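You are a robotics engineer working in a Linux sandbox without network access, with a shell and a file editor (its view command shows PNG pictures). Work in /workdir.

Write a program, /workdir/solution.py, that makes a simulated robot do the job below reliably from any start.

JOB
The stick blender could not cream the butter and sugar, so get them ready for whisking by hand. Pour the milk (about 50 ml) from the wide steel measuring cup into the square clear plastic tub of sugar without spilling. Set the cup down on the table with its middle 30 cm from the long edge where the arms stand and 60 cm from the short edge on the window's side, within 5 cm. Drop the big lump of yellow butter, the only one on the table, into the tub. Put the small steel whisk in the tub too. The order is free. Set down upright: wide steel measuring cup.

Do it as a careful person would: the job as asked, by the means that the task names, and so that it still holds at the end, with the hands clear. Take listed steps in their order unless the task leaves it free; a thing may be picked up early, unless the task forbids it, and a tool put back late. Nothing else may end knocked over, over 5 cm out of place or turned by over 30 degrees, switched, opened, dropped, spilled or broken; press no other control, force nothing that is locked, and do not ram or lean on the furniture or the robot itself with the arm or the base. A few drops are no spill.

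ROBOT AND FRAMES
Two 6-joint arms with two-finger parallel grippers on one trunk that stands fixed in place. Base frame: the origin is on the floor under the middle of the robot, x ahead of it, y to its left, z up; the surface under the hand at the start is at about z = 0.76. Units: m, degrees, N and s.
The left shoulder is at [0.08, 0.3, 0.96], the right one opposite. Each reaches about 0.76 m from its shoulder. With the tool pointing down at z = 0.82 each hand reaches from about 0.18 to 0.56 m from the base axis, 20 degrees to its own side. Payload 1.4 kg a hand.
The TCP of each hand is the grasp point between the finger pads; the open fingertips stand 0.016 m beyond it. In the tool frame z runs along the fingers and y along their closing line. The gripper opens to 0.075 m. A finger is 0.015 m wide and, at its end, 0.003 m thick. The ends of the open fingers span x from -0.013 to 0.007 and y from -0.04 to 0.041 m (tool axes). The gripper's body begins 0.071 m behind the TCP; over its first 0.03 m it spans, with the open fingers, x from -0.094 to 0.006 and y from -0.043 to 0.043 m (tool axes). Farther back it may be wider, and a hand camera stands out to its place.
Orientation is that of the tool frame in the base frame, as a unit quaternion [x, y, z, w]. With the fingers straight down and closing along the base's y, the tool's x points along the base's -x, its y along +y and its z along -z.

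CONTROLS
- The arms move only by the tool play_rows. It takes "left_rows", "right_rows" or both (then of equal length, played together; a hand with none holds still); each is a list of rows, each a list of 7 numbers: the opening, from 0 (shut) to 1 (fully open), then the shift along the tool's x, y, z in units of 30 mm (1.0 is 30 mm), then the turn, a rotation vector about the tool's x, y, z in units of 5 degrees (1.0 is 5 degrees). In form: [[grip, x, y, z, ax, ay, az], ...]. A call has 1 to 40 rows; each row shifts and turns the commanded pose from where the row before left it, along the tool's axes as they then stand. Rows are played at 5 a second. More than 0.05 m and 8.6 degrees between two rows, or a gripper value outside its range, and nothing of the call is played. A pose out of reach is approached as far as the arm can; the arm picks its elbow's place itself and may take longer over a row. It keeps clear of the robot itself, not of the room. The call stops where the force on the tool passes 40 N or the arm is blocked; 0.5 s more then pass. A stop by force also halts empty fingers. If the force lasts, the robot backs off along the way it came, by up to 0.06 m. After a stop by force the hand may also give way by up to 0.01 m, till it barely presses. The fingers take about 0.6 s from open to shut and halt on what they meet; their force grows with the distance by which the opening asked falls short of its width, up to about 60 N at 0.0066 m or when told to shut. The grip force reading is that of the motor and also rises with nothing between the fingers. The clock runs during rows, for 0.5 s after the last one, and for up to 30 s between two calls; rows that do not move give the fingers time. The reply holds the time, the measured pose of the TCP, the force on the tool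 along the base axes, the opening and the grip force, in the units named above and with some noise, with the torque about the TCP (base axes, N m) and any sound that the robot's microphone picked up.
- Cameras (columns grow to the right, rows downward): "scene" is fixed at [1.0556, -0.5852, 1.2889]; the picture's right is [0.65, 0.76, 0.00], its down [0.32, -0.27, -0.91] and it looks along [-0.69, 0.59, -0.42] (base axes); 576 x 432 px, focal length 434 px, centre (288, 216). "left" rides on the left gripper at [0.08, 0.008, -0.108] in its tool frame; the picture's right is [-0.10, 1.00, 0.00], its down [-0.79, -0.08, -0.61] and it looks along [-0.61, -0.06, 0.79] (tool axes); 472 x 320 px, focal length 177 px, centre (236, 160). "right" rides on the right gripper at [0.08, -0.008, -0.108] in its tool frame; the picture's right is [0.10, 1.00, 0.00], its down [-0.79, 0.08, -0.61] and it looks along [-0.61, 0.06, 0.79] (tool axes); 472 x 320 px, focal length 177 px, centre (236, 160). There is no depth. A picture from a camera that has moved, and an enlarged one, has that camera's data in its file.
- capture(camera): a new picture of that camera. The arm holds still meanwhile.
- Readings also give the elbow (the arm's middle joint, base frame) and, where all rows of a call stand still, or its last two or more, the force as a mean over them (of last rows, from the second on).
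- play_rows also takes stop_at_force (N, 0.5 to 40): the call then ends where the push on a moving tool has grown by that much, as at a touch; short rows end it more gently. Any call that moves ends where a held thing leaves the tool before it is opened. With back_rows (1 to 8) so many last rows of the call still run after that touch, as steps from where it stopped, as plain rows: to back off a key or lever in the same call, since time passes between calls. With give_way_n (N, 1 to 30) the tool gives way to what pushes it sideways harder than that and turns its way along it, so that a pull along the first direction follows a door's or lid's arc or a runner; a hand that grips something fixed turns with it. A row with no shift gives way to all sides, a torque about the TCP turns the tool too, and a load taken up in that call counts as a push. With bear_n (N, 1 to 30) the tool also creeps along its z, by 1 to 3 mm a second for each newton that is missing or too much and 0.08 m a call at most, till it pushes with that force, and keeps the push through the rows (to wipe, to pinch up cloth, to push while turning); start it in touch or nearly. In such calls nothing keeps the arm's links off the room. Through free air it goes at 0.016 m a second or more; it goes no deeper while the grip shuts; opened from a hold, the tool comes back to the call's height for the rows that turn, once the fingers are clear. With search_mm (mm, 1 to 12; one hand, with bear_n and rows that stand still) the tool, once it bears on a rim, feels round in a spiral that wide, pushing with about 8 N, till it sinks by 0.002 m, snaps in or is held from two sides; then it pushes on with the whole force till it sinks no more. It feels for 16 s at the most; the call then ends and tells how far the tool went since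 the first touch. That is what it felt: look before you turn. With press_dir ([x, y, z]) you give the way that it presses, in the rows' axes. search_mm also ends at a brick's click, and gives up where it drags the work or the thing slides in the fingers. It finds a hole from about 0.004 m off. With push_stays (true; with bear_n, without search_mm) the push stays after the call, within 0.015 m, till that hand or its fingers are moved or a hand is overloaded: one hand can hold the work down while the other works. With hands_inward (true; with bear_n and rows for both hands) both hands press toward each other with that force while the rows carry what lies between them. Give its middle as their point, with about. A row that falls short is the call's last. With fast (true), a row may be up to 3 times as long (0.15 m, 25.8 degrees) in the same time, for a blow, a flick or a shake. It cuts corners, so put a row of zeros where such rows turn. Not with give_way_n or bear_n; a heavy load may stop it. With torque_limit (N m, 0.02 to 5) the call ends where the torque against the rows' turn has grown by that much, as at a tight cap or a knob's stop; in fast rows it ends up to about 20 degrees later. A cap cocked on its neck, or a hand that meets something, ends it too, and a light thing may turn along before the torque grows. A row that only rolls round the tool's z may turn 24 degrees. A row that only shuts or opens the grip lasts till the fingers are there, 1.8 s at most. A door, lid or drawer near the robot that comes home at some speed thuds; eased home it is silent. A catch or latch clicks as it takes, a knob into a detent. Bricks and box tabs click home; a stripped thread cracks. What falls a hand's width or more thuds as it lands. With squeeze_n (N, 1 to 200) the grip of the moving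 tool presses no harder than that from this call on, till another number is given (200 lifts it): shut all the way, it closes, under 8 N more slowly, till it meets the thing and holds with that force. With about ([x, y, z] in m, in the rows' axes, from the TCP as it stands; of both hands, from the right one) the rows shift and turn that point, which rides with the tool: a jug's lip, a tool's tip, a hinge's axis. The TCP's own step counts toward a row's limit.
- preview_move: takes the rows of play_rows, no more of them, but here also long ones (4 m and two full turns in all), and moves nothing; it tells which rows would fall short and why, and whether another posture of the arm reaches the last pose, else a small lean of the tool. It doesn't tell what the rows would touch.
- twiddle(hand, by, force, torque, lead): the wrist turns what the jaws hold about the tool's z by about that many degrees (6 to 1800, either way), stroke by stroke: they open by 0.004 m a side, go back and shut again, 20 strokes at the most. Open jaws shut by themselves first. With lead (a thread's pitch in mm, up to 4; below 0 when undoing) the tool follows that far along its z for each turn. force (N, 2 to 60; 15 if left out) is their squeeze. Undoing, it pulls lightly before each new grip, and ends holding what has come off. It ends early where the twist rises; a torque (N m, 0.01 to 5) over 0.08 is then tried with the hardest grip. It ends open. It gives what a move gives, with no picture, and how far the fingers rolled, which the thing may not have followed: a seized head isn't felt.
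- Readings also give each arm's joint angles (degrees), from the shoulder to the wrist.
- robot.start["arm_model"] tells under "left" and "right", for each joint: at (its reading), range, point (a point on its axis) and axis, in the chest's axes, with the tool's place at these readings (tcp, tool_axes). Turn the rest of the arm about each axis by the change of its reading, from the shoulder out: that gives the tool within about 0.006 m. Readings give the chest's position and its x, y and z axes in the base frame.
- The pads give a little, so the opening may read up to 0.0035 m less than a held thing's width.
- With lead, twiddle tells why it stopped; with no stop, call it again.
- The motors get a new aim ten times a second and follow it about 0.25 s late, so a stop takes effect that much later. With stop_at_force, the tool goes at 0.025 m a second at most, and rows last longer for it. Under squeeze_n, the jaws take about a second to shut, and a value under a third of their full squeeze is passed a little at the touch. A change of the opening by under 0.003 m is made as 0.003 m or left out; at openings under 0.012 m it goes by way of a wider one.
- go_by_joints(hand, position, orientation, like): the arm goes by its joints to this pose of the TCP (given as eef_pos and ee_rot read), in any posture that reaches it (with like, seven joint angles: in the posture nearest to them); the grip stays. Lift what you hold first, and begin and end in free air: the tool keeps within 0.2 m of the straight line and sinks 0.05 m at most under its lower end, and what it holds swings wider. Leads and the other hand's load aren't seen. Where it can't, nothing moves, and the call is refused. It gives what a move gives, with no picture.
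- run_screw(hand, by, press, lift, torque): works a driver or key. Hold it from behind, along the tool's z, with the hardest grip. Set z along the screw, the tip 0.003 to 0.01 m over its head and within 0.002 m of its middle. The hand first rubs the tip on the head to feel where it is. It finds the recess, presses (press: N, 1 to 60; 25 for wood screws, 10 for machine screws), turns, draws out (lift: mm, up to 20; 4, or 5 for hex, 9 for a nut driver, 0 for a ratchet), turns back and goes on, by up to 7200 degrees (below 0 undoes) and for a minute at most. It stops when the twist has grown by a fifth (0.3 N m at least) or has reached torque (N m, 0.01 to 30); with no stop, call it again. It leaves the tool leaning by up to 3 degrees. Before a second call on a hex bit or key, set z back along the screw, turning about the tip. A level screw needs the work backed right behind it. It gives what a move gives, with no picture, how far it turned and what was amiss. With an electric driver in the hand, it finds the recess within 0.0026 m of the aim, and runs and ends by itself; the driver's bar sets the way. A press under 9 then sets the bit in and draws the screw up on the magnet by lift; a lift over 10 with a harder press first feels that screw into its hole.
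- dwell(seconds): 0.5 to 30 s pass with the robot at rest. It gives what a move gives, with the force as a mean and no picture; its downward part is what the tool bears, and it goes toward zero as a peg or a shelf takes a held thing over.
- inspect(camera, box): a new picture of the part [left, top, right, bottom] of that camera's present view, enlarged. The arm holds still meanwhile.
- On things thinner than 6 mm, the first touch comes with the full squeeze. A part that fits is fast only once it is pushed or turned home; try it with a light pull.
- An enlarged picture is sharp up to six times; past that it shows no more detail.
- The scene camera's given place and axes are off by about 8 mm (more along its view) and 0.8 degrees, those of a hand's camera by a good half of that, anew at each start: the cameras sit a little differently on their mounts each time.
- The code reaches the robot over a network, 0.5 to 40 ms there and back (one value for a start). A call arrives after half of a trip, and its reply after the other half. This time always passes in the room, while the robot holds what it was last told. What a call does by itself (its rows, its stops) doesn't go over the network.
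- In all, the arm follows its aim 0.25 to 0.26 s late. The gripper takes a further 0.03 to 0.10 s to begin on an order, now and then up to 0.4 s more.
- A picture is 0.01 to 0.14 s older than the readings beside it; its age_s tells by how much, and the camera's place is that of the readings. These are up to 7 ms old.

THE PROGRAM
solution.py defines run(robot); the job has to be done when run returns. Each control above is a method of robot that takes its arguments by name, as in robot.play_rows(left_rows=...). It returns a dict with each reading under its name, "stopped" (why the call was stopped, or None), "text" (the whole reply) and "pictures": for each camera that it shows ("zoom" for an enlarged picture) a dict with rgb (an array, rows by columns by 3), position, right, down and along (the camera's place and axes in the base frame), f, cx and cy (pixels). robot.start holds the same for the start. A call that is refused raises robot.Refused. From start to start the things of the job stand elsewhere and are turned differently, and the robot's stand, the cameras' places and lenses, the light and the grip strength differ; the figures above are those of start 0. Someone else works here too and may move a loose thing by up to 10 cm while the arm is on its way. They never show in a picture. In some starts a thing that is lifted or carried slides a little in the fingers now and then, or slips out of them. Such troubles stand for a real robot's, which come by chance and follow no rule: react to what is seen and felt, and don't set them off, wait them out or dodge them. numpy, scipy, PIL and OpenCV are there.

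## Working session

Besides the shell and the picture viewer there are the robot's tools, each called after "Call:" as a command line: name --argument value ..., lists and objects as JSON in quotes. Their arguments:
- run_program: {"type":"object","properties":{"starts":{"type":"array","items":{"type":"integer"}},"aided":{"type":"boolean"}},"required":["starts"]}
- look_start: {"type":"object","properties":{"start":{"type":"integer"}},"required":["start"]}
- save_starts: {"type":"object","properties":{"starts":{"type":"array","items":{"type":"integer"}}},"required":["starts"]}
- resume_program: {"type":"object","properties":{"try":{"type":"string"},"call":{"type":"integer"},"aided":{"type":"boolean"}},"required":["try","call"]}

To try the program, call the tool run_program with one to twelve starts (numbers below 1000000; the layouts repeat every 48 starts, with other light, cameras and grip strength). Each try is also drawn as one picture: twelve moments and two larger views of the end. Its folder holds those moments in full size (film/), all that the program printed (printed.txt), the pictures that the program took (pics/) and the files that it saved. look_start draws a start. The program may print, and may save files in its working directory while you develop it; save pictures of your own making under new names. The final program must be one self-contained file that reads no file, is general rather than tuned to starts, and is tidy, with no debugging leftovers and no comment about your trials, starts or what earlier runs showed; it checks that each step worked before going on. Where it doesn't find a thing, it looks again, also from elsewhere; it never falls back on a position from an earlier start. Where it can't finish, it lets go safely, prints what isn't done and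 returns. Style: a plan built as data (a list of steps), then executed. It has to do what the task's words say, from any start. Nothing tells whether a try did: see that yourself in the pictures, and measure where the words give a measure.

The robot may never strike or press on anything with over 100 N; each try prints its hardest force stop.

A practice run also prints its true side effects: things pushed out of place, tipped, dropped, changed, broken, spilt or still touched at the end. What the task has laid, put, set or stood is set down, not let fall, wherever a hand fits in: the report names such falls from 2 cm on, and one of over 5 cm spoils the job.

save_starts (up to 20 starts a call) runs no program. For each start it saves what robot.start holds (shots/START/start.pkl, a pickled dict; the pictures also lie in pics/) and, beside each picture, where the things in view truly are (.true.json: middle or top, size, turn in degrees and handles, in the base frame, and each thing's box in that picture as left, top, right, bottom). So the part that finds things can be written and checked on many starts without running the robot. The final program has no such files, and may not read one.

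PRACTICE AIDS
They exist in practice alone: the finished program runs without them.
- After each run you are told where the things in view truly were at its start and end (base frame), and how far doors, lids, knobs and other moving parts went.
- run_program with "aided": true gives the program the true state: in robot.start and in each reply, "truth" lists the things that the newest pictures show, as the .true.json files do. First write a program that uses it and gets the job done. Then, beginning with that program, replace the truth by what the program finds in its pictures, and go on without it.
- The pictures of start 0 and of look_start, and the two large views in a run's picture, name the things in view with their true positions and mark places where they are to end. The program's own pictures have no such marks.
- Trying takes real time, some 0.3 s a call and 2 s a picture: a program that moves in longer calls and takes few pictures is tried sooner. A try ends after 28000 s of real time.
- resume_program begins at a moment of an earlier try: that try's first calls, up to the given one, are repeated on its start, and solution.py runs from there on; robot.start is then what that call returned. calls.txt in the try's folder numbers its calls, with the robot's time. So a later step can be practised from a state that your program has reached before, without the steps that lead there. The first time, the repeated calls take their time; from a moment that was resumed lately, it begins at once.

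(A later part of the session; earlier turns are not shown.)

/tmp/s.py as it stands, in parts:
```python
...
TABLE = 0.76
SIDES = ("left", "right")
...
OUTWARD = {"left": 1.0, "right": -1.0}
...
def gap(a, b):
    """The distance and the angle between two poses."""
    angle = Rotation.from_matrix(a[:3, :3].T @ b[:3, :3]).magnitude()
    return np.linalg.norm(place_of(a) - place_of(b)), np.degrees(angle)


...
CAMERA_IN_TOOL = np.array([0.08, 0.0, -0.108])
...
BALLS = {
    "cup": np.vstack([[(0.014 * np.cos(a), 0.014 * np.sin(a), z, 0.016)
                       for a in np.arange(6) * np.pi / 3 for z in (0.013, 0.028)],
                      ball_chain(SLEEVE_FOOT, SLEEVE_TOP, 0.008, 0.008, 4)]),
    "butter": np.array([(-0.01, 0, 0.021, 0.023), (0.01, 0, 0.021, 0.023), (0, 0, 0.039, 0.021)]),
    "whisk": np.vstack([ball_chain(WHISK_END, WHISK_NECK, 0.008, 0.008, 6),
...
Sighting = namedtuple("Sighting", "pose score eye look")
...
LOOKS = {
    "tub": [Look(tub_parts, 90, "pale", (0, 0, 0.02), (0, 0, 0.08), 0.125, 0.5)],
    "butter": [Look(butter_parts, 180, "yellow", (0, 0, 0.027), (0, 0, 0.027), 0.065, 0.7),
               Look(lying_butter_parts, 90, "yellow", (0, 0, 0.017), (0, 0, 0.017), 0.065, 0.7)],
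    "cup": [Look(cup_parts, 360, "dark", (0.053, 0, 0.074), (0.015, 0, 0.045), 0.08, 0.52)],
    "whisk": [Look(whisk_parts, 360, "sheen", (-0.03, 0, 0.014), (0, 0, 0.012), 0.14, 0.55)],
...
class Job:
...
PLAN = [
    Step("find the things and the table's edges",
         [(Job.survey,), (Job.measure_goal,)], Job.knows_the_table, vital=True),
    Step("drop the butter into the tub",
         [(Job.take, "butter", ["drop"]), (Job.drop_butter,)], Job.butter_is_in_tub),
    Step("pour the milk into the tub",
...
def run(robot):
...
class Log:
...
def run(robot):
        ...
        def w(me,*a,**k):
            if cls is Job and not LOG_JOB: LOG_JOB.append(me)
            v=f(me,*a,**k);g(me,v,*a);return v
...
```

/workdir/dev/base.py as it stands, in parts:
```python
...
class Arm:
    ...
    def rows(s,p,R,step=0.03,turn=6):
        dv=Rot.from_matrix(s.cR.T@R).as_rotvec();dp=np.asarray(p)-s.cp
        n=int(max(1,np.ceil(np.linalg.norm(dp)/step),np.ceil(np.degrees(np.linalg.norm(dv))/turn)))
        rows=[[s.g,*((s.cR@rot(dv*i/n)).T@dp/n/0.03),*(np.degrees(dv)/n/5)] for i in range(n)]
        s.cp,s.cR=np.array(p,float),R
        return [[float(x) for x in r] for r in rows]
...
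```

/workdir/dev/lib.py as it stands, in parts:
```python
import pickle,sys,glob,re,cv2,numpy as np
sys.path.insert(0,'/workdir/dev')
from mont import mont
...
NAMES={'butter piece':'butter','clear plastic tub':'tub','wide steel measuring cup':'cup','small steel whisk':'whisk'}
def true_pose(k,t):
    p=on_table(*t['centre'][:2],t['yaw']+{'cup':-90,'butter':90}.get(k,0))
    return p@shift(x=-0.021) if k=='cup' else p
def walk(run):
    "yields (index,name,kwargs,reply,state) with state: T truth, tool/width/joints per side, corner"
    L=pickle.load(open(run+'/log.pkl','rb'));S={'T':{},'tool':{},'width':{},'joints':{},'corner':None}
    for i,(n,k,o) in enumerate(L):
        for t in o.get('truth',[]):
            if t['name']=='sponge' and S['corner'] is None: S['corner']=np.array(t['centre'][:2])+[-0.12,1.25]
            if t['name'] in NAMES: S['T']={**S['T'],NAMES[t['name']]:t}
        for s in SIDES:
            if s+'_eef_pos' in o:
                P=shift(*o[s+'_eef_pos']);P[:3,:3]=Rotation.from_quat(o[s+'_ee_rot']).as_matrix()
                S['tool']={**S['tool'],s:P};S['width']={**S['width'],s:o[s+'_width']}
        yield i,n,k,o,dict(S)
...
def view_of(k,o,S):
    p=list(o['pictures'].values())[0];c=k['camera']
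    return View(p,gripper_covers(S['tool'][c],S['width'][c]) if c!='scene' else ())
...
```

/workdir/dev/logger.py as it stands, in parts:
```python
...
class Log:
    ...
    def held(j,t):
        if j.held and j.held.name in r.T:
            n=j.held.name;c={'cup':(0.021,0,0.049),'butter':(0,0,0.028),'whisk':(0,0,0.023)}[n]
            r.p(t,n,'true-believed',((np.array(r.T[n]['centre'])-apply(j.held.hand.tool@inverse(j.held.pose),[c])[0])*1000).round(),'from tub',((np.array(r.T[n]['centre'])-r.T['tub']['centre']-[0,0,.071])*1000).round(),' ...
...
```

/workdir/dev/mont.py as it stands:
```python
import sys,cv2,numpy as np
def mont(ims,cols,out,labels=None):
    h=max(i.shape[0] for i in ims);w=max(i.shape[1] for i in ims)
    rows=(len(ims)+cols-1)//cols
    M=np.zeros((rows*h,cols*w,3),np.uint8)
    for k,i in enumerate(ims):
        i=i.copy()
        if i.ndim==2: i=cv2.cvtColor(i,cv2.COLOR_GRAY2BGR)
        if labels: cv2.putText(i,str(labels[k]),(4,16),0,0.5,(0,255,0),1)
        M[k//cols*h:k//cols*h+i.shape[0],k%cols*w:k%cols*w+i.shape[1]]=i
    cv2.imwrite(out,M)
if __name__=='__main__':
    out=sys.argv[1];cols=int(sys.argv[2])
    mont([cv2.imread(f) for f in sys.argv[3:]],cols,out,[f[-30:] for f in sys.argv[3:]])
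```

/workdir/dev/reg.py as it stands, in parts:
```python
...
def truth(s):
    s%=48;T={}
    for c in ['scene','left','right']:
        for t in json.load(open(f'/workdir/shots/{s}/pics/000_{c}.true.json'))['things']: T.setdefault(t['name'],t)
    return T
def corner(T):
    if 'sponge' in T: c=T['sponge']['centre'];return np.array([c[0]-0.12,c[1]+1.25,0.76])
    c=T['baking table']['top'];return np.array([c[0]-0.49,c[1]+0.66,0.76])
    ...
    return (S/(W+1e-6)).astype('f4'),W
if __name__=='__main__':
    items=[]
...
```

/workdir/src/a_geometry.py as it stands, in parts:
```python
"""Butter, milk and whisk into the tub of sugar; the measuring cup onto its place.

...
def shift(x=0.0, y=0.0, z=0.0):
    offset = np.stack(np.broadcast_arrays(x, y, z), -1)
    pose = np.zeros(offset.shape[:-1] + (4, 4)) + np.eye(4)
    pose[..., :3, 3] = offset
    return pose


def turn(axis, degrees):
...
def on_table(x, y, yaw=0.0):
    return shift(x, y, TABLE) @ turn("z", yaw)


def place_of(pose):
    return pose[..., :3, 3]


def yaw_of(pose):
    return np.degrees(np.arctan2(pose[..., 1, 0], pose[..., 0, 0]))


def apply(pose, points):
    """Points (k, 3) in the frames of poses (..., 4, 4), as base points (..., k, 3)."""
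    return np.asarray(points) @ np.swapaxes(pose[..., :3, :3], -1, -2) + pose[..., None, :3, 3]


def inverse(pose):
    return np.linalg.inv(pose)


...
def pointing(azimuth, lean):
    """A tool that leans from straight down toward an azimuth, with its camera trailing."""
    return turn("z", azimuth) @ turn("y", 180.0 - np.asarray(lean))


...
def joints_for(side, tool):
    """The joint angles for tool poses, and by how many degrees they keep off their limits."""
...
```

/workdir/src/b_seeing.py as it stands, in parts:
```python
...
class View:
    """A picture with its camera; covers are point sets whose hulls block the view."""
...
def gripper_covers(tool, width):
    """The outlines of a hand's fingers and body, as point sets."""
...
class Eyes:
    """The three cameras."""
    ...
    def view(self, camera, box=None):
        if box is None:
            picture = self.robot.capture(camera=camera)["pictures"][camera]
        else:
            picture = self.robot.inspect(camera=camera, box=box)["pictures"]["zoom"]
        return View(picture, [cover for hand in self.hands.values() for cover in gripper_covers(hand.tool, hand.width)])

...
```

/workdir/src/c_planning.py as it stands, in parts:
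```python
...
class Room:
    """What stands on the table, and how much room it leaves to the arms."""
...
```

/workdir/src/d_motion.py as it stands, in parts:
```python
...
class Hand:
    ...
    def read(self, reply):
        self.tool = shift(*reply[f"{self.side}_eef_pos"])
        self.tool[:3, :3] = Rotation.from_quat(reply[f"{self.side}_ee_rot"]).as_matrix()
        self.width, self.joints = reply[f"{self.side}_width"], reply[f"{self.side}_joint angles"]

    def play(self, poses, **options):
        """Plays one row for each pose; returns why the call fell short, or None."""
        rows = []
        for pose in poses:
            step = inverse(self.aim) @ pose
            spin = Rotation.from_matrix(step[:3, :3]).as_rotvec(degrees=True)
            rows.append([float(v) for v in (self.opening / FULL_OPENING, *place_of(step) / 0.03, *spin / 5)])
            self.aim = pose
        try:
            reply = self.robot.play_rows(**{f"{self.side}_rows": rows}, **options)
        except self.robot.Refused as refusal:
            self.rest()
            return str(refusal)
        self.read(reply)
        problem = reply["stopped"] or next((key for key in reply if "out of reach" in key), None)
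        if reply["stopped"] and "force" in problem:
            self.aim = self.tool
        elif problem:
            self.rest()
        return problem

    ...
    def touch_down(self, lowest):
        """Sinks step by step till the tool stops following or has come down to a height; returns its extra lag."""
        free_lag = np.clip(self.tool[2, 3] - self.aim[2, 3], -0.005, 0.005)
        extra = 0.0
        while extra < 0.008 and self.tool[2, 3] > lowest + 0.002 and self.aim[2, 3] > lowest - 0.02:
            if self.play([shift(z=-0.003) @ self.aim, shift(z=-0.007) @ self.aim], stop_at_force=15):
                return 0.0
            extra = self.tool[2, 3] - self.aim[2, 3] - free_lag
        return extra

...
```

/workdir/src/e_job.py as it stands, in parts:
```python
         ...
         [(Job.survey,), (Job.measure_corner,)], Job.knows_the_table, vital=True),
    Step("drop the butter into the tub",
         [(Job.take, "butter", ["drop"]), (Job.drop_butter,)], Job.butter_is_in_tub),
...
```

```bash
cd /workdir && cat > dev/mock.py <<'EOF'
import sys,time,os,traceback
sys.path.insert(0,'/workdir/dev')
from lib import *
from reg import truth,corner
def real_clutter(run):
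    vs=[];
    for i,n,k,o,S in walk(run):
        if n=='capture' and k['camera']!='scene' and re.match(r'(find|survey)',k['tag']):
            vs.append(View(o['pictures'][k['camera']],[c for s in SIDES for c in gripper_covers(S['tool'][s],S['width'][s])]));last=S
    r=Room();r.edge=last['corner'][0];r.things={k:true_pose(k,t) for k,t in last['T'].items()}
    return Clutter(vs,r),last['corner']
CL,CC=real_clutter(os.environ.get('CL','runs/008_start0'))
class Shifted:
    def __init__(s,c): s.d=np.r_[CC-c[:2],0]
    def distance(s,p): return CL.distance(p+s.d)
class Fake:
    class Refused(Exception): pass
    def __init__(s,st,seed,disturb):
        T=truth(st);s.c=corner(T);s.rng=np.random.default_rng(seed)
        s.things={NAMES[n]:true_pose(NAMES[n],t) for n,t in T.items() if n in NAMES}
        s.tool={sd:shift(.398,.302*OUTWARD[sd],.885)@pointing(0,0) for sd in SIDES};s.w={sd:.075 for sd in SIDES};s.held={};s.t=0;s.log=[];s.disturb=disturb
        s.start=s.reply()
    def reply(s,stopped=None):
        o={'stopped':stopped}
        for sd in SIDES:
            o[sd+'_eef_pos']=place_of(s.tool[sd]).tolist();o[sd+'_ee_rot']=Rotation.from_matrix(s.tool[sd][:3,:3]).as_quat().tolist();o[sd+'_width']=s.w[sd];o[sd+'_joint angles']=[0]*7
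        return o
    def play_rows(s,left_rows=None,right_rows=None,**k):
        sd='left' if left_rows else 'right';rows=left_rows or right_rows;assert len(rows)<=40
        for r in rows:
            assert np.linalg.norm(r[1:4])*.03<=.05 and np.linalg.norm(r[4:])*5<=8.6,r
            P=shift(*np.array(r[1:4])*.03);P[:3,:3]=Rotation.from_rotvec(np.array(r[4:])*5,degrees=True).as_matrix();n=s.tool[sd]@P;s.t+=.2
            if joints_for(sd,n)[1]<-3: s.log.append('UNREACH');return s.reply('out of reach')
            if 'stop_at_force' in k and sd in s.held and (n@inverse(s.held[sd][1]))[2,3]<TABLE-.002 and s.held[sd][0]=='cup': return s.reply('force')
            s.tool[sd]=n
            if sd in s.held: s.things[s.held[sd][0]]=n@inverse(s.held[sd][1])
        g=rows[-1][0]*.075;s.t+=.5
        if g==0 and sd not in s.held:
            s.w[sd]=0
            for nm in('butter','cup','whisk'):
                b=apply(s.things[nm],BALLS[nm][:,:3]);d=np.linalg.norm(b-place_of(s.tool[sd]),axis=1)
                if d.min()<.022: s.held[sd]=(nm,inverse(s.things[nm])@s.tool[sd]);s.w[sd]={'butter':.034,'whisk':.014}.get(nm,.014 if d.argmin()>11 else .058)
        elif g>0:
            s.w[sd]=g
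            if sd in s.held:
                nm=s.held.pop(sd)[0];P=s.things[nm]
                if gap(on_table(*place_of(P)[:2]),s.things['tub'])[0]<.06: s.things[nm]=shift(9,9,0);s.log.append(nm+' in')
                else: s.things[nm]=on_table(*place_of(P)[:2],yaw_of(P));s.log.append(f'{nm} down')
        return s.reply()
    def go_by_joints(s,**k): return s.reply()
    def dwell(s,seconds): s.t+=seconds;return s.reply()
    def maybe_move(s,nm,p):
        if s.disturb and s.rng.random()<p:
            for _ in range(50):
                a=s.rng.uniform(0,6.28);P=shift(*s.rng.uniform(.04,.1)*np.array([np.cos(a),np.sin(a)]))@s.things[nm]@turn('z',s.rng.uniform(-20,20))
                r=Room();r.things={k:v for k,v in s.things.items() if k!=nm};r.clutter=Shifted(s.c);B=BALLS.get(nm,np.array([[0,0,.07,.075]]));c=apply(P,B[:,:3])
                if (r.distance(c)-B[:,3]).min()>.025 and (c[:,0]-B[:,3]).min()>s.c[0]+.01: s.things[nm]=P;s.log.append('MOVED '+nm);return
class FV:
    def __init__(s,e): s.eye=e
def ev(me,camera,box=None):
    me.robot.t+=.3
    return FV(np.array([1.05,-.58,1.29]) if camera=='scene' else apply(me.hands[camera].tool,[CAMERA_IN_TOOL])[0])
def es(me,camera,view,name,around,radius):
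    R=me.robot;P=R.things[name]
    if gap(P,around)[0]>radius: return None
    return Sighting(shift(*R.rng.normal(0,.003,2))@P@turn('z',R.rng.normal(0,2)),.9,view.eye,LOOKS[name][0])
Eyes.view=ev;Eyes.sight=es
def search(view,look,around,radius,swing=180,count=4):
    name=[n for n in LOOKS if look in LOOKS[n]][0];P=F.things[name]
    return [Sighting(P,.9,view.eye,look)] if gap(P,around)[0]<radius+.012 else []
def table_edge(view,inside,outward,span,length): return -F.c[0] if outward[0] else F.c[1]
Clutter=lambda v,r:Shifted(F.c)
Job.butter_is_in_tub=lambda j:'butter in' in F.log
Job.whisk_is_in_tub=lambda j:'whisk in' in F.log
Job.sugar_whiteness=lambda j:{'scene':1+j.poured}
PLAN[:]=[st._replace(check=getattr(Job,st.check.__name__)) for st in PLAN]
_ci=Job.close_in
def ci(j,hand,name,*a): F.maybe_move(name,.2);return _ci(j,hand,name,*a)
Job.close_in=ci
_ch=Job.choose
def ch(j,use): v=_ch(j,use);F.maybe_move('tub',.1);return v
Job.choose=ch
if __name__=='__main__':
  for st in eval(sys.argv[1]):
    F=Fake(st,st+int(sys.argv[2])*100,int(sys.argv[2]));t=time.time();out=[];pr=print;print=lambda *a:F.log.append('"'+' '.join(a)+'"')
    try: run(F)
    except Exception: F.log.append(traceback.format_exc())
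    print=pr;print(st,f'robot {F.t:.0f}s cpu {time.time()-t:.0f}s',((place_of(F.things['cup'])[:2]-F.c[:2]-[.3,-.6])*1000).round(),'; '.join(F.log),flush=True)
EOF
export OMP_NUM_THREADS=1 OPENBLAS_NUM_THREADS=1
(python3 dev/mock.py 'range(0,36,2)' 0 > v/m0.txt 2>&1 &  python3 dev/mock.py 'range(1,36,2)' 0 > v/m1.txt 2>&1; wait); cat v/m0.txt v/m1.txt | cut -c1-400
```

```text
0 robot 19s cpu 0s [-149.   43.] Traceback (most recent call last):
  File "/workdir/dev/mock.py", line 86, in <module>
    try: run(F)
         ~~~^^^
  File "/workdir/src/e_job.py", line 489, in run
    if not carry_out(job, step):
           ~~~~~~~~~^^^^^^^^^^^
  File "/workdir/src/e_job.py", line 472, in carry_out
    action(job, *arguments)
    ~~~~~~^^^^^^^^^^^^^^^^^
  File "/workdir/src/e_job.py", line 114, in survey
    backs = [table_edge(view, (0.42, view.eye[1]), (-1, 0), 0.3, 0.4) for view in views]
             ~~~~~~~~~~^^^^^^^^^^^^^^^^^^^^^^^^^^^^^^^^^^^^^^^^^^^^^^
  File "/workdir/src/b_seeing.py", line 293, in table_edge
    colour = blurred(np.log(view.rgb + 20), 0.7)
                            ^^^^^^^^
AttributeError: 'FV' object has no attribute 'rgb'

2 robot 19s cpu 0s [-164.  -17.] Traceback (most recent call last):
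  File "/workdir/dev/mock.py", line 86, in <module>
    try: run(F)
         ~~~^^^
  File "/workdir/src/e_job.py", line 489, in run
    if not carry_out(job, step):
           ~~~~~~~~~^^^^^^^^^^^
  File "/workdir/src/e_job.py", line 472, in carry_out
    action(job, *arguments)
    ~~~~~~^^^^^^^^^^^^^^^^^
  File "/workdir/src/e_job.py", line 114, in survey
    backs = [table_edge(view, (0.42, view.eye[1]), (-1, 0), 0.3, 0.4) for view in views]
             ~~~~~~~~~~^^^^^^^^^^^^^^^^^^^^^^^^^^^^^^^^^^^^^^^^^^^^^^
  File "/workdir/src/b_seeing.py", line 293, in table_edge
    colour = blurred(np.log(view.rgb + 20), 0.7)
                            ^^^^^^^^
AttributeError: 'FV' object has no attribute 'rgb'

4 robot 19s cpu 0s [-233.   28.] Traceback (most recent call last):
  File "/workdir/dev/mock.py", line 86, in <module>
    try: run(F)
         ~~~^^^
  File "/workdir/src/e_job.py", line 489, in run
    if not carry_out(job, step):
           ~~~~~~~~~^^^^^^^^^^^
  File "/workdir/src/e_job.py", line 472, in carry_out
    action(job, *arguments)
    ~~~~~~^^^^^^^^^^^^^^^^^
  File "/workdir/src/e_job.py", line 114, in survey
    backs = [table_edge(view, (0.42, view.eye[1]), (-1, 0), 0.3, 0.4) for view in views]
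             ~~~~~~~~~~^^^^^^^^^^^^^^^^^^^^^^^^^^^^^^^^^^^^^^^^^^^^^^
  File "/workdir/src/b_seeing.py", line 293, in table_edge
    colour = blurred(np.log(view.rgb + 20), 0.7)
                            ^^^^^^^^
AttributeError: 'FV' object has no attribute 'rgb'

6 robot 19s cpu 0s [-137.   18.] Traceback (most recent call last):
  File "/workdir/dev/mock.py", line 86, in <module>
    try: run(F)
         ~~~^^^
  File "/workdir/src/e_job.py", line 489, in run
    if not carry_out(job, step):
           ~~~~~~~~~^^^^^^^^^^^
  File "/workdir/src/e_job.py", line 472, in carry_out
    action(job, *arguments)
    ~~~~~~^^^^^^^^^^^^^^^^^
  File "/workdir/src/e_job.py", line 114, in survey
    backs = [table_edge(view, (0.42, view.eye[1]), (-1, 0), 0.3, 0.4) for view in views]
             ~~~~~~~~~~^^^^^^^^^^^^^^^^^^^^^^^^^^^^^^^^^^^^^^^^^^^^^^
  File "/workdir/src/b_seeing.py", line 293, in table_edge
    colour = blurred(np.log(view.rgb + 20), 0.7)
                            ^^^^^^^^
AttributeError: 'FV' object has no attribute 'rgb'

8 robot 19s cpu 0s [-153.   40.] Traceback (most recent call last):
  File "/workdir/dev/mock.py", line 86, in <module>
    try: run(F)
         ~~~^^^
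  File "/workdir/src/e_job.py", line 489, in run
    if not carry_out(job, step):
           ~~~~~~~~~^^^^^^^^^^^
  File "/workdir/src/e_job.py", line 472, in carry_out
    action(job, *arguments)
    ~~~~~~^^^^^^^^^^^^^^^^^
  File "/workdir/src/e_job.py", line 114, in survey
    backs = [table_edge(view, (0.42, view.eye[1]), (-1, 0), 0.3, 0.4) for view in views]
             ~~~~~~~~~~^^^^^^^^^^^^^^^^^^^^^^^^^^^^^^^^^^^^^^^^^^^^^^
  File "/workdir/src/b_seeing.py", line 293, in table_edge
    colour = blurred(np.log(view.rgb + 20), 0.7)
                            ^^^^^^^^
AttributeError: 'FV' object has no attribute 'rgb'

10 robot 19s cpu 0s [-232.  -16.] Traceback (most recent call last):
  File "/workdir/dev/mock.py", line 86, in <module>
    try: run(F)
         ~~~^^^
  File "/workdir/src/e_job.py", line 489, in run
    if not carry_out(job, step):
           ~~~~~~~~~^^^^^^^^^^^
  File "/workdir/src/e_job.py", line 472, in carry_out
    action(job, *arguments)
    ~~~~~~^^^^^^^^^^^^^^^^^
  File "/workdir/src/e_job.py", line 114, in survey
    backs = [table_edge(view, (0.42, view.eye[1]), (-1, 0), 0.3, 0.4) for view in views]
             ~~~~~~~~~~^^^^^^^^^^^^^^^^^^^^^^^^^^^^^^^^^^^^^^^^^^^^^^
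  File "/workdir/src/b_seeing.py", line 293, in table_edge
    colour = blurred(np.log(view.rgb + 20), 0.7)
                            ^^^^^^^^
AttributeError: 'FV' object has no attribute 'rgb'

12 robot 19s cpu 0s [-107.   31.] Traceback (most recent call last):
  File "/workdir/dev/mock.py", line 86, in <module>
    try: run(F)
         ~~~^^^
  File "/workdir/src/e_job.py", line 489, in run
    if not carry_out(job, step):
           ~~~~~~~~~^^^^^^^^^^^
  File "/workdir/src/e_job.py", line 472, in carry_out
    action(job, *arguments)
    ~~~~~~^^^^^^^^^^^^^^^^^
  File "/workdir/src/e_job.py", line 114, in survey
    backs = [table_edge(view, (0.42, view.eye[1]), (-1, 0), 0.3, 0.4) for view in views]
             ~~~~~~~~~~^^^^^^^^^^^^^^^^^^^^^^^^^^^^^^^^^^^^^^^^^^^^^^
  File "/workdir/src/b_seeing.py", line 293, in table_edge
    colour = blurred(np.log(view.rgb + 20), 0.7)
                            ^^^^^^^^
AttributeError: 'FV' object has no attribute 'rgb'

14 robot 19s cpu 0s [-207.   20.] Traceback (most recent call last):
  File "/workdir/dev/mock.py", line 86, in <module>
    try: run(F)
         ~~~^^^
  File "/workdir/src/e_job.py", line 489, in run
    if not carry_out(job, step):
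           ~~~~~~~~~^^^^^^^^^^^
  File "/workdir/src/e_job.py", line 472, in carry_out
    action(job, *arguments)
    ~~~~~~^^^^^^^^^^^^^^^^^
  File "/workdir/src/e_job.py", line 114, in survey
    backs = [table_edge(view, (0.42, view.eye[1]), (-1, 0), 0.3, 0.4) for view in views]
             ~~~~~~~~~~^^^^^^^^^^^^^^^^^^^^^^^^^^^^^^^^^^^^^^^^^^^^^^
  File "/workdir/src/b_seeing.py", line 293, in table_edge
    colour = blurred(np.log(view.rgb + 20), 0.7)
                            ^^^^^^^^
AttributeError: 'FV' object has no attribute 'rgb'

16 robot 19s cpu 0s [ -61. -103.] Traceback (most recent call last):
  File "/workdir/dev/mock.py", line 86, in <module>
    try: run(F)
         ~~~^^^
  File "/workdir/src/e_job.py", line 489, in run
    if not carry_out(job, step):
           ~~~~~~~~~^^^^^^^^^^^
  File "/workdir/src/e_job.py", line 472, in carry_out
    action(job, *arguments)
    ~~~~~~^^^^^^^^^^^^^^^^^
  File "/workdir/src/e_job.py", line 114, in survey
    backs = [table_edge(view, (0.42, view.eye[1]), (-1, 0), 0.3, 0.4) for view in views]
             ~~~~~~~~~~^^^^^^^^^^^^^^^^^^^^^^^^^^^^^^^^^^^^^^^^^^^^^^
  File "/workdir/src/b_seeing.py", line 293, in table_edge
    colour = blurred(np.log(view.rgb + 20), 0.7)
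                            ^^^^^^^^
AttributeError: 'FV' object has no attribute 'rgb'

18 robot 19s cpu 0s [-197. -107.] Traceback (most recent call last):
  File "/workdir/dev/mock.py", line 86, in <module>
    try: run(F)
         ~~~^^^
  File "/workdir/src/e_job.py", line 489, in run
    if not carry_out(job, step):
           ~~~~~~~~~^^^^^^^^^^^
  File "/workdir/src/e_job.py", line 472, in carry_out
    action(job, *arguments)
    ~~~~~~^^^^^^^^^^^^^^^^^
  File "/workdir/src/e_job.py", line 114, in survey
    backs = [table_edge(view, (0.42, view.eye[1]), (-1, 0), 0.3, 0.4) for view in views]
             ~~~~~~~~~~^^^^^^^^^^^^^^^^^^^^^^^^^^^^^^^^^^^^^^^^^^^^^^
  File "/workdir/src/b_seeing.py", line 293, in table_edge
    colour = blurred(np.log(view.rgb + 20), 0.7)
                            ^^^^^^^^
AttributeError: 'FV' object has no attribute 'rgb'

20 robot 19s cpu 0s [-222. -105.] Traceback (most recent call last):
  File "/workdir/dev/mock.py", line 86, in <module>
    try: run(F)
         ~~~^^^
  File "/workdir/src/e_job.py", line 489, in run
    if not carry_out(job, step):
           ~~~~~~~~~^^^^^^^^^^^
  File "/workdir/src/e_job.py", line 472, in carry_out
    action(job, *arguments)
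    ~~~~~~^^^^^^^^^^^^^^^^^
  File "/workdir/src/e_job.py", line 114, in survey
    backs = [table_edge(view, (0.42, view.eye[1]), (-1, 0), 0.3, 0.4) for view in views]
             ~~~~~~~~~~^^^^^^^^^^^^^^^^^^^^^^^^^^^^^^^^^^^^^^^^^^^^^^
  File "/workdir/src/b_seeing.py", line 293, in table_edge
    colour = blurred(np.log(view.rgb + 20), 0.7)
                            ^^^^^^^^
AttributeError: 'FV' object has no attribute 'rgb'

22 robot 19s cpu 0s [-90. 101.] Traceback (most recent call last):
  File "/workdir/dev/mock.py", line 86, in <module>
    try: run(F)
         ~~~^^^
  File "/workdir/src/e_job.py", line 489, in run
    if not carry_out(job, step):
           ~~~~~~~~~^^^^^^^^^^^
  File "/workdir/src/e_job.py", line 472, in carry_out
    action(job, *arguments)
    ~~~~~~^^^^^^^^^^^^^^^^^
  File "/workdir/src/e_job.py", line 114, in survey
    backs = [table_edge(view, (0.42, view.eye[1]), (-1, 0), 0.3, 0.4) for view in views]
             ~~~~~~~~~~^^^^^^^^^^^^^^^^^^^^^^^^^^^^^^^^^^^^^^^^^^^^^^
  File "/workdir/src/b_seeing.py", line 293, in table_edge
    colour = blurred(np.log(view.rgb + 20), 0.7)
                            ^^^^^^^^
AttributeError: 'FV' object has no attribute 'rgb'

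24 robot 19s cpu 0s [-84.  80.] Traceback (most recent call last):
  File "/workdir/dev/mock.py", line 86, in <module>
    try: run(F)
         ~~~^^^
  File "/workdir/src/e_job.py", line 489, in run
    if not carry_out(job, step):
           ~~~~~~~~~^^^^^^^^^^^
  File "/workdir/src/e_job.py", line 472, in carry_out
    action(job, *arguments)
    ~~~~~~^^^^^^^^^^^^^^^^^
  File "/workdir/src/e_job.py", line 114, in survey
    backs = [table_edge(view, (0.42, view.eye[1]), (-1, 0), 0.3, 0.4) for view in views]
             ~~~~~~~~~~^^^^^^^^^^^^^^^^^^^^^^^^^^^^^^^^^^^^^^^^^^^^^^
  File "/workdir/src/b_seeing.py", line 293, in table_edge
    colour = blurred(np.log(view.rgb + 20), 0.7)
                            ^^^^^^^^
AttributeError: 'FV' object has no attribute 'rgb'

26 robot 19s cpu 0s [-107.  -96.] Traceback (most recent call last):
  File "/workdir/dev/mock.py", line 86, in <module>
    try: run(F)
         ~~~^^^
  File "/workdir/src/e_job.py", line 489, in run
    if not carry_out(job, step):
           ~~~~~~~~~^^^^^^^^^^^
  File "/workdir/src/e_job.py", line 472, in carry_out
    action(job, *arguments)
    ~~~~~~^^^^^^^^^^^^^^^^^
  File "/workdir/src/e_job.py", line 114, in survey
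    backs = [table_edge(view, (0.42, view.eye[1]), (-1, 0), 0.3, 0.4) for view in views]
             ~~~~~~~~~~^^^^^^^^^^^^^^^^^^^^^^^^^^^^^^^^^^^^^^^^^^^^^^
  File "/workdir/src/b_seeing.py", line 293, in table_edge
    colour = blurred(np.log(view.rgb + 20), 0.7)
                            ^^^^^^^^
AttributeError: 'FV' object has no attribute 'rgb'

28 robot 19s cpu 0s [-139.  -19.] Traceback (most recent call last):
  File "/workdir/dev/mock.py", line 86, in <module>
    try: run(F)
         ~~~^^^
  File "/workdir/src/e_job.py", line 489, in run
    if not carry_out(job, step):
           ~~~~~~~~~^^^^^^^^^^^
  File "/workdir/src/e_job.py", line 472, in carry_out
    action(job, *arguments)
    ~~~~~~^^^^^^^^^^^^^^^^^
  File "/workdir/src/e_job.py", line 114, in survey
    backs = [table_edge(view, (0.42, view.eye[1]), (-1, 0), 0.3, 0.4) for view in views]
             ~~~~~~~~~~^^^^^^^^^^^^^^^^^^^^^^^^^^^^^^^^^^^^^^^^^^^^^^
  File "/workdir/src/b_seeing.py", line 293, in table_edge
    colour = blurred(np.log(view.rgb + 20), 0.7)
                            ^^^^^^^^
AttributeError: 'FV' object has no attribute 'rgb'

30 robot 19s cpu 0s [-217.   31.] Traceback (most recent call last):
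  File "/workdir/dev/mock.py", line 86, in <module>
    try: run(F)
         ~~~^^^
  File "/workdir/src/e_job.py", line 489, in run
    if not carry_out(job, step):
           ~~~~~~~~~^^^^^^^^^^^
  File "/workdir/src/e_job.py", line 472, in carry_out
    action(job, *arguments)
    ~~~~~~^^^^^^^^^^^^^^^^^
  File "/workdir/src/e_job.py", line 114, in survey
    backs = [table_edge(view, (0.42, view.eye[1]), (-1, 0), 0.3, 0.4) for view in views]
             ~~~~~~~~~~^^^^^^^^^^^^^^^^^^^^^^^^^^^^^^^^^^^^^^^^^^^^^^
  File "/workdir/src/b_seeing.py", line 293, in table_edge
    colour = blurred(np.log(view.rgb + 20), 0.7)
                            ^^^^^^^^
AttributeError: 'FV' object has no attribute 'rgb'

32 robot 19s cpu 0s [-120.  -19.] Traceback (most recent call last):
  File "/workdir/dev/mock.py", line 86, in <module>
    try: run(F)
         ~~~^^^
  File "/workdir/src/e_job.py", line 489, in run
    if not carry_out(job, step):
           ~~~~~~~~~^^^^^^^^^^^
  File "/workdir/src/e_job.py", line 472, in carry_out
    action(job, *arguments)
    ~~~~~~^^^^^^^^^^^^^^^^^
  File "/workdir/src/e_job.py", line 114, in survey
    backs = [table_edge(view, (0.42, view.eye[1]), (-1, 0), 0.3, 0.4) for view in views]
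             ~~~~~~~~~~^^^^^^^^^^^^^^^^^^^^^^^^^^^^^^^^^^^^^^^^^^^^^^
  File "/workdir/src/b_seeing.py", line 293, in table_edge
    colour = blurred(np.log(view.rgb + 20), 0.7)
                            ^^^^^^^^
AttributeError: 'FV' object has no attribute 'rgb'

34 robot 19s cpu 0s [-56.  76.] Traceback (most recent call last):
  File "/workdir/dev/mock.py", line 86, in <module>
    try: run(F)
         ~~~^^^
  File "/workdir/src/e_job.py", line 489, in run
    if not carry_out(job, step):
           ~~~~~~~~~^^^^^^^^^^^
  File "/workdir/src/e_job.py", line 472, in carry_out
    action(job, *arguments)
    ~~~~~~^^^^^^^^^^^^^^^^^
  File "/workdir/src/e_job.py", line 114, in survey
    backs = [table_edge(view, (0.42, view.eye[1]), (-1, 0), 0.3, 0.4) for view in views]
             ~~~~~~~~~~^^^^^^^^^^^^^^^^^^^^^^^^^^^^^^^^^^^^^^^^^^^^^^
  File "/workdir/src/b_seeing.py", line 293, in table_edge
    colour = blurred(np.log(view.rgb + 20), 0.7)
                            ^^^^^^^^
AttributeError: 'FV' object has no attribute 'rgb'

1 robot 19s cpu 0s [-147. -120.] Traceback (most recent call last):
  File "/workdir/dev/mock.py", line 86, in <module>
    try: run(F)
         ~~~^^^
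  File "/workdir/src/e_job.py", line 489, in run
    if not carry_out(job, step):
           ~~~~~~~~~^^^^^^^^^^^
  File "/workdir/src/e_job.py", line 472, in carry_out
    action(job, *arguments)
    ~~~~~~^^^^^^^^^^^^^^^^^
  File "/workdir/src/e_job.py", line 114, in survey
    backs = [table_edge(view, (0.42, view.eye[1]), (-1, 0), 0.3, 0.4) for view in views]
             ~~~~~~~~~~^^^^^^^^^^^^^^^^^^^^^^^^^^^^^^^^^^^^^^^^^^^^^^
  File "/workdir/src/b_seeing.py", line 293, in table_edge
    colour = blurred(np.log(view.rgb + 20), 0.7)
                            ^^^^^^^^
AttributeError: 'FV' object has no attribute 'rgb'

3 robot 19s cpu 0s [-101.  -82.] Traceback (most recent call last):
  File "/workdir/dev/mock.py", line 86, in <module>
    try: run(F)
         ~~~^^^
  File "/workdir/src/e_job.py", line 489, in run
    if not carry_out(job, step):
           ~~~~~~~~~^^^^^^^^^^^
  File "/workdir/src/e_job.py", line 472, in carry_out
    action(job, *arguments)
    ~~~~~~^^^^^^^^^^^^^^^^^
  File "/workdir/src/e_job.py", line 114, in survey
    backs = [table_edge(view, (0.42, view.eye[1]), (-1, 0), 0.3, 0.4) for view in views]
             ~~~~~~~~~~^^^^^^^^^^^^^^^^^^^^^^^^^^^^^^^^^^^^^^^^^^^^^^
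  File "/workdir/src/b_seeing.py", line 293, in table_edge
    colour = blurred(np.log(view.rgb + 20), 0.7)
                            ^^^^^^^^
AttributeError: 'FV' object has no attribute 'rgb'

5 robot 19s cpu 0s [-91.  63.] Traceback (most recent call last):
  File "/workdir/dev/mock.py", line 86, in <module>
    try: run(F)
         ~~~^^^
  File "/workdir/src/e_job.py", line 489, in run
    if not carry_out(job, step):
           ~~~~~~~~~^^^^^^^^^^^
  File "/workdir/src/e_job.py", line 472, in carry_out
    action(job, *arguments)
    ~~~~~~^^^^^^^^^^^^^^^^^
  File "/workdir/src/e_job.py", line 114, in survey
    backs = [table_edge(view, (0.42, view.eye[1]), (-1, 0), 0.3, 0.4) for view in views]
             ~~~~~~~~~~^^^^^^^^^^^^^^^^^^^^^^^^^^^^^^^^^^^^^^^^^^^^^^
  File "/workdir/src/b_seeing.py", line 293, in table_edge
    colour = blurred(np.log(view.rgb + 20), 0.7)
                            ^^^^^^^^
AttributeError: 'FV' object has no attribute 'rgb'

7 robot 19s cpu 0s [-184.  -11.] Traceback (most recent call last):
  File "/workdir/dev/mock.py", line 86, in <module>
    try: run(F)
         ~~~^^^
  File "/workdir/src/e_job.py", line 489, in run
    if not carry_out(job, step):
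           ~~~~~~~~~^^^^^^^^^^^
  File "/workdir/src/e_job.py", line 472, in carry_out
    action(job, *arguments)
    ~~~~~~^^^^^^^^^^^^^^^^^
  File "/workdir/src/e_job.py", line 114, in survey
    backs = [table_edge(view, (0.42, view.eye[1]), (-1, 0), 0.3, 0.4) for view in views]
             ~~~~~~~~~~^^^^^^^^^^^^^^^^^^^^^^^^^^^^^^^^^^^^^^^^^^^^^^
  File "/workdir/src/b_seeing.py", line 293, in table_edge
    colour = blurred(np.log(view.rgb + 20), 0.7)
                            ^^^^^^^^
AttributeError: 'FV' object has no attribute 'rgb'

9 robot 19s cpu 0s [-215.  -98.] Traceback (most recent call last):
  File "/workdir/dev/mock.py", line 86, in <module>
    try: run(F)
         ~~~^^^
  File "/workdir/src/e_job.py", line 489, in run
    if not carry_out(job, step):
           ~~~~~~~~~^^^^^^^^^^^
  File "/workdir/src/e_job.py", line 472, in carry_out
    action(job, *arguments)
    ~~~~~~^^^^^^^^^^^^^^^^^
  File "/workdir/src/e_job.py", line 114, in survey
    backs = [table_edge(view, (0.42, view.eye[1]), (-1, 0), 0.3, 0.4) for view in views]
             ~~~~~~~~~~^^^^^^^^^^^^^^^^^^^^^^^^^^^^^^^^^^^^^^^^^^^^^^
  File "/workdir/src/b_seeing.py", line 293, in table_edge
    colour = blurred(np.log(view.rgb + 20), 0.7)
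                            ^^^^^^^^
AttributeError: 'FV' object has no attribute 'rgb'

11 robot 19s cpu 0s [-244.  -25.] Traceback (most recent call last):
  File "/workdir/dev/mock.py", line 86, in <module>
    try: run(F)
         ~~~^^^
  File "/workdir/src/e_job.py", line 489, in run
    if not carry_out(job, step):
           ~~~~~~~~~^^^^^^^^^^^
  File "/workdir/src/e_job.py", line 472, in carry_out
    action(job, *arguments)
    ~~~~~~^^^^^^^^^^^^^^^^^
  File "/workdir/src/e_job.py", line 114, in survey
    backs = [table_edge(view, (0.42, view.eye[1]), (-1, 0), 0.3, 0.4) for view in views]
             ~~~~~~~~~~^^^^^^^^^^^^^^^^^^^^^^^^^^^^^^^^^^^^^^^^^^^^^^
  File "/workdir/src/b_seeing.py", line 293, in table_edge
    colour = blurred(np.log(view.rgb + 20), 0.7)
                            ^^^^^^^^
AttributeError: 'FV' object has no attribute 'rgb'

13 robot 19s cpu 0s [  5. -94.] Traceback (most recent call last):
  File "/workdir/dev/mock.py", line 86, in <module>
    try: run(F)
         ~~~^^^
  File "/workdir/src/e_job.py", line 489, in run
    if not carry_out(job, step):
           ~~~~~~~~~^^^^^^^^^^^
  File "/workdir/src/e_job.py", line 472, in carry_out
    action(job, *arguments)
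    ~~~~~~^^^^^^^^^^^^^^^^^
  File "/workdir/src/e_job.py", line 114, in survey
    backs = [table_edge(view, (0.42, view.eye[1]), (-1, 0), 0.3, 0.4) for view in views]
             ~~~~~~~~~~^^^^^^^^^^^^^^^^^^^^^^^^^^^^^^^^^^^^^^^^^^^^^^
  File "/workdir/src/b_seeing.py", line 293, in table_edge
    colour = blurred(np.log(view.rgb + 20), 0.7)
                            ^^^^^^^^
AttributeError: 'FV' object has no attribute 'rgb'

15 robot 19s cpu 0s [-102.   74.] Traceback (most recent call last):
  File "/workdir/dev/mock.py", line 86, in <module>
    try: run(F)
         ~~~^^^
  File "/workdir/src/e_job.py", line 489, in run
    if not carry_out(job, step):
           ~~~~~~~~~^^^^^^^^^^^
  File "/workdir/src/e_job.py", line 472, in carry_out
    action(job, *arguments)
    ~~~~~~^^^^^^^^^^^^^^^^^
  File "/workdir/src/e_job.py", line 114, in survey
    backs = [table_edge(view, (0.42, view.eye[1]), (-1, 0), 0.3, 0.4) for view in views]
             ~~~~~~~~~~^^^^^^^^^^^^^^^^^^^^^^^^^^^^^^^^^^^^^^^^^^^^^^
  File "/workdir/src/b_seeing.py", line 293, in table_edge
    colour = blurred(np.log(view.rgb + 20), 0.7)
                            ^^^^^^^^
AttributeError: 'FV' object has no attribute 'rgb'

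17 robot 19s cpu 0s [-99.   4.] Traceback (most recent call last):
  File "/workdir/dev/mock.py", line 86, in <module>
    try: run(F)
         ~~~^^^
  File "/workdir/src/e_job.py", line 489, in run
    if not carry_out(job, step):
           ~~~~~~~~~^^^^^^^^^^^
  File "/workdir/src/e_job.py", line 472, in carry_out
    action(job, *arguments)
    ~~~~~~^^^^^^^^^^^^^^^^^
  File "/workdir/src/e_job.py", line 114, in survey
    backs = [table_edge(view, (0.42, view.eye[1]), (-1, 0), 0.3, 0.4) for view in views]
             ~~~~~~~~~~^^^^^^^^^^^^^^^^^^^^^^^^^^^^^^^^^^^^^^^^^^^^^^
  File "/workdir/src/b_seeing.py", line 293, in table_edge
    colour = blurred(np.log(view.rgb + 20), 0.7)
                            ^^^^^^^^
AttributeError: 'FV' object has no attribute 'rgb'

19 robot 19s cpu 0s [-120.  -69.] Traceback (most recent call last):
  File "/workdir/dev/mock.py", line 86, in <module>
    try: run(F)
         ~~~^^^
  File "/workdir/src/e_job.py", line 489, in run
    if not carry_out(job, step):
           ~~~~~~~~~^^^^^^^^^^^
  File "/workdir/src/e_job.py", line 472, in carry_out
    action(job, *arguments)
    ~~~~~~^^^^^^^^^^^^^^^^^
  File "/workdir/src/e_job.py", line 114, in survey
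    backs = [table_edge(view, (0.42, view.eye[1]), (-1, 0), 0.3, 0.4) for view in views]
             ~~~~~~~~~~^^^^^^^^^^^^^^^^^^^^^^^^^^^^^^^^^^^^^^^^^^^^^^
  File "/workdir/src/b_seeing.py", line 293, in table_edge
    colour = blurred(np.log(view.rgb + 20), 0.7)
                            ^^^^^^^^
AttributeError: 'FV' object has no attribute 'rgb'

21 robot 19s cpu 0s [-67.  83.] Traceback (most recent call last):
  File "/workdir/dev/mock.py", line 86, in <module>
    try: run(F)
         ~~~^^^
  File "/workdir/src/e_job.py", line 489, in run
    if not carry_out(job, step):
           ~~~~~~~~~^^^^^^^^^^^
  File "/workdir/src/e_job.py", line 472, in carry_out
    action(job, *arguments)
    ~~~~~~^^^^^^^^^^^^^^^^^
  File "/workdir/src/e_job.py", line 114, in survey
    backs = [table_edge(view, (0.42, view.eye[1]), (-1, 0), 0.3, 0.4) for view in views]
             ~~~~~~~~~~^^^^^^^^^^^^^^^^^^^^^^^^^^^^^^^^^^^^^^^^^^^^^^
  File "/workdir/src/b_seeing.py", line 293, in table_edge
    colour = blurred(np.log(view.rgb + 20), 0.7)
                            ^^^^^^^^
AttributeError: 'FV' object has no attribute 'rgb'

23 robot 19s cpu 0s [-80. -93.] Traceback (most recent call last):
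  File "/workdir/dev/mock.py", line 86, in <module>
    try: run(F)
         ~~~^^^
  File "/workdir/src/e_job.py", line 489, in run
    if not carry_out(job, step):
           ~~~~~~~~~^^^^^^^^^^^
  File "/workdir/src/e_job.py", line 472, in carry_out
    action(job, *arguments)
    ~~~~~~^^^^^^^^^^^^^^^^^
  File "/workdir/src/e_job.py", line 114, in survey
    backs = [table_edge(view, (0.42, view.eye[1]), (-1, 0), 0.3, 0.4) for view in views]
             ~~~~~~~~~~^^^^^^^^^^^^^^^^^^^^^^^^^^^^^^^^^^^^^^^^^^^^^^
  File "/workdir/src/b_seeing.py", line 293, in table_edge
    colour = blurred(np.log(view.rgb + 20), 0.7)
                            ^^^^^^^^
AttributeError: 'FV' object has no attribute 'rgb'

25 robot 19s cpu 0s [-185.   46.] Traceback (most recent call last):
  File "/workdir/dev/mock.py", line 86, in <module>
    try: run(F)
         ~~~^^^
  File "/workdir/src/e_job.py", line 489, in run
    if not carry_out(job, step):
           ~~~~~~~~~^^^^^^^^^^^
  File "/workdir/src/e_job.py", line 472, in carry_out
    action(job, *arguments)
    ~~~~~~^^^^^^^^^^^^^^^^^
  File "/workdir/src/e_job.py", line 114, in survey
    backs = [table_edge(view, (0.42, view.eye[1]), (-1, 0), 0.3, 0.4) for view in views]
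             ~~~~~~~~~~^^^^^^^^^^^^^^^^^^^^^^^^^^^^^^^^^^^^^^^^^^^^^^
  File "/workdir/src/b_seeing.py", line 293, in table_edge
    colour = blurred(np.log(view.rgb + 20), 0.7)
                            ^^^^^^^^
AttributeError: 'FV' object has no attribute 'rgb'

27 robot 19s cpu 0s [-221.  -56.] Traceback (most recent call last):
  File "/workdir/dev/mock.py", line 86, in <module>
    try: run(F)
         ~~~^^^
  File "/workdir/src/e_job.py", line 489, in run
    if not carry_out(job, step):
           ~~~~~~~~~^^^^^^^^^^^
  File "/workdir/src/e_job.py", line 472, in carry_out
    action(job, *arguments)
    ~~~~~~^^^^^^^^^^^^^^^^^
  File "/workdir/src/e_job.py", line 114, in survey
    backs = [table_edge(view, (0.42, view.eye[1]), (-1, 0), 0.3, 0.4) for view in views]
             ~~~~~~~~~~^^^^^^^^^^^^^^^^^^^^^^^^^^^^^^^^^^^^^^^^^^^^^^
  File "/workdir/src/b_seeing.py", line 293, in table_edge
    colour = blurred(np.log(view.rgb + 20), 0.7)
                            ^^^^^^^^
AttributeError: 'FV' object has no attribute 'rgb'

29 robot 19s cpu 0s [-160. -102.] Traceback (most recent call last):
  File "/workdir/dev/mock.py", line 86, in <module>
    try: run(F)
         ~~~^^^
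  File "/workdir/src/e_job.py", line 489, in run
    if not carry_out(job, step):
           ~~~~~~~~~^^^^^^^^^^^
  File "/workdir/src/e_job.py", line 472, in carry_out
    action(job, *arguments)
    ~~~~~~^^^^^^^^^^^^^^^^^
  File "/workdir/src/e_job.py", line 114, in survey
    backs = [table_edge(view, (0.42, view.eye[1]), (-1, 0), 0.3, 0.4) for view in views]
             ~~~~~~~~~~^^^^^^^^^^^^^^^^^^^^^^^^^^^^^^^^^^^^^^^^^^^^^^
  File "/workdir/src/b_seeing.py", line 293, in table_edge
    colour = blurred(np.log(view.rgb + 20), 0.7)
                            ^^^^^^^^
AttributeError: 'FV' object has no attribute 'rgb'

31 robot 19s cpu 0s [-119.  -76.] Traceback (most recent call last):
  File "/workdir/dev/mock.py", line 86, in <module>
    try: run(F)
         ~~~^^^
  File "/workdir/src/e_job.py", line 489, in run
    if not carry_out(job, step):
           ~~~~~~~~~^^^^^^^^^^^
  File "/workdir/src/e_job.py", line 472, in carry_out
    action(job, *arguments)
    ~~~~~~^^^^^^^^^^^^^^^^^
  File "/workdir/src/e_job.py", line 114, in survey
    backs = [table_edge(view, (0.42, view.eye[1]), (-1, 0), 0.3, 0.4) for view in views]
             ~~~~~~~~~~^^^^^^^^^^^^^^^^^^^^^^^^^^^^^^^^^^^^^^^^^^^^^^
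  File "/workdir/src/b_seeing.py", line 293, in table_edge
    colour = blurred(np.log(view.rgb + 20), 0.7)
                            ^^^^^^^^
AttributeError: 'FV' object has no attribute 'rgb'

33 robot 19s cpu 0s [-174.   54.] Traceback (most recent call last):
  File "/workdir/dev/mock.py", line 86, in <module>
    try: run(F)
         ~~~^^^
  File "/workdir/src/e_job.py", line 489, in run
    if not carry_out(job, step):
           ~~~~~~~~~^^^^^^^^^^^
  File "/workdir/src/e_job.py", line 472, in carry_out
    action(job, *arguments)
    ~~~~~~^^^^^^^^^^^^^^^^^
  File "/workdir/src/e_job.py", line 114, in survey
    backs = [table_edge(view, (0.42, view.eye[1]), (-1, 0), 0.3, 0.4) for view in views]
             ~~~~~~~~~~^^^^^^^^^^^^^^^^^^^^^^^^^^^^^^^^^^^^^^^^^^^^^^
  File "/workdir/src/b_seeing.py", line 293, in table_edge
    colour = blurred(np.log(view.rgb + 20), 0.7)
                            ^^^^^^^^
AttributeError: 'FV' object has no attribute 'rgb'

35 robot 19s cpu 0s [-211. -133.] Traceback (most recent call last):
  File "/workdir/dev/mock.py", line 86, in <module>
    try: run(F)
         ~~~^^^
  File "/workdir/src/e_job.py", line 489, in run
    if not carry_out(job, step):
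           ~~~~~~~~~^^^^^^^^^^^
  File "/workdir/src/e_job.py", line 472, in carry_out
    action(job, *arguments)
    ~~~~~~^^^^^^^^^^^^^^^^^
  File "/workdir/src/e_job.py", line 114, in survey
    backs = [table_edge(view, (0.42, view.eye[1]), (-1, 0), 0.3, 0.4) for view in views]
             ~~~~~~~~~~^^^^^^^^^^^^^^^^^^^^^^^^^^^^^^^^^^^^^^^^^^^^^^
  File "/workdir/src/b_seeing.py", line 293, in table_edge
    colour = blurred(np.log(view.rgb + 20), 0.7)
                            ^^^^^^^^
AttributeError: 'FV' object has no attribute 'rgb'
```

```bash
cd /workdir && sed -i "s/^from lib import \*/exec(open('dev\/lib.py').read())/" dev/mock.py && sed -i "s/F.log.append(traceback.format_exc())/F.log.append(' | '.join(traceback.format_exc().strip().split(chr(10))[-4:]))/" dev/mock.py
export OMP_NUM_THREADS=1 OPENBLAS_NUM_THREADS=1
python3 dev/mock.py '[0]' 0 2>&1 | tail -3 | cut -c1-500
```

```text
0 robot 214s cpu 2s [8. 6.] butter in; cup down; cup down; whisk down; whisk in; "All done."
```

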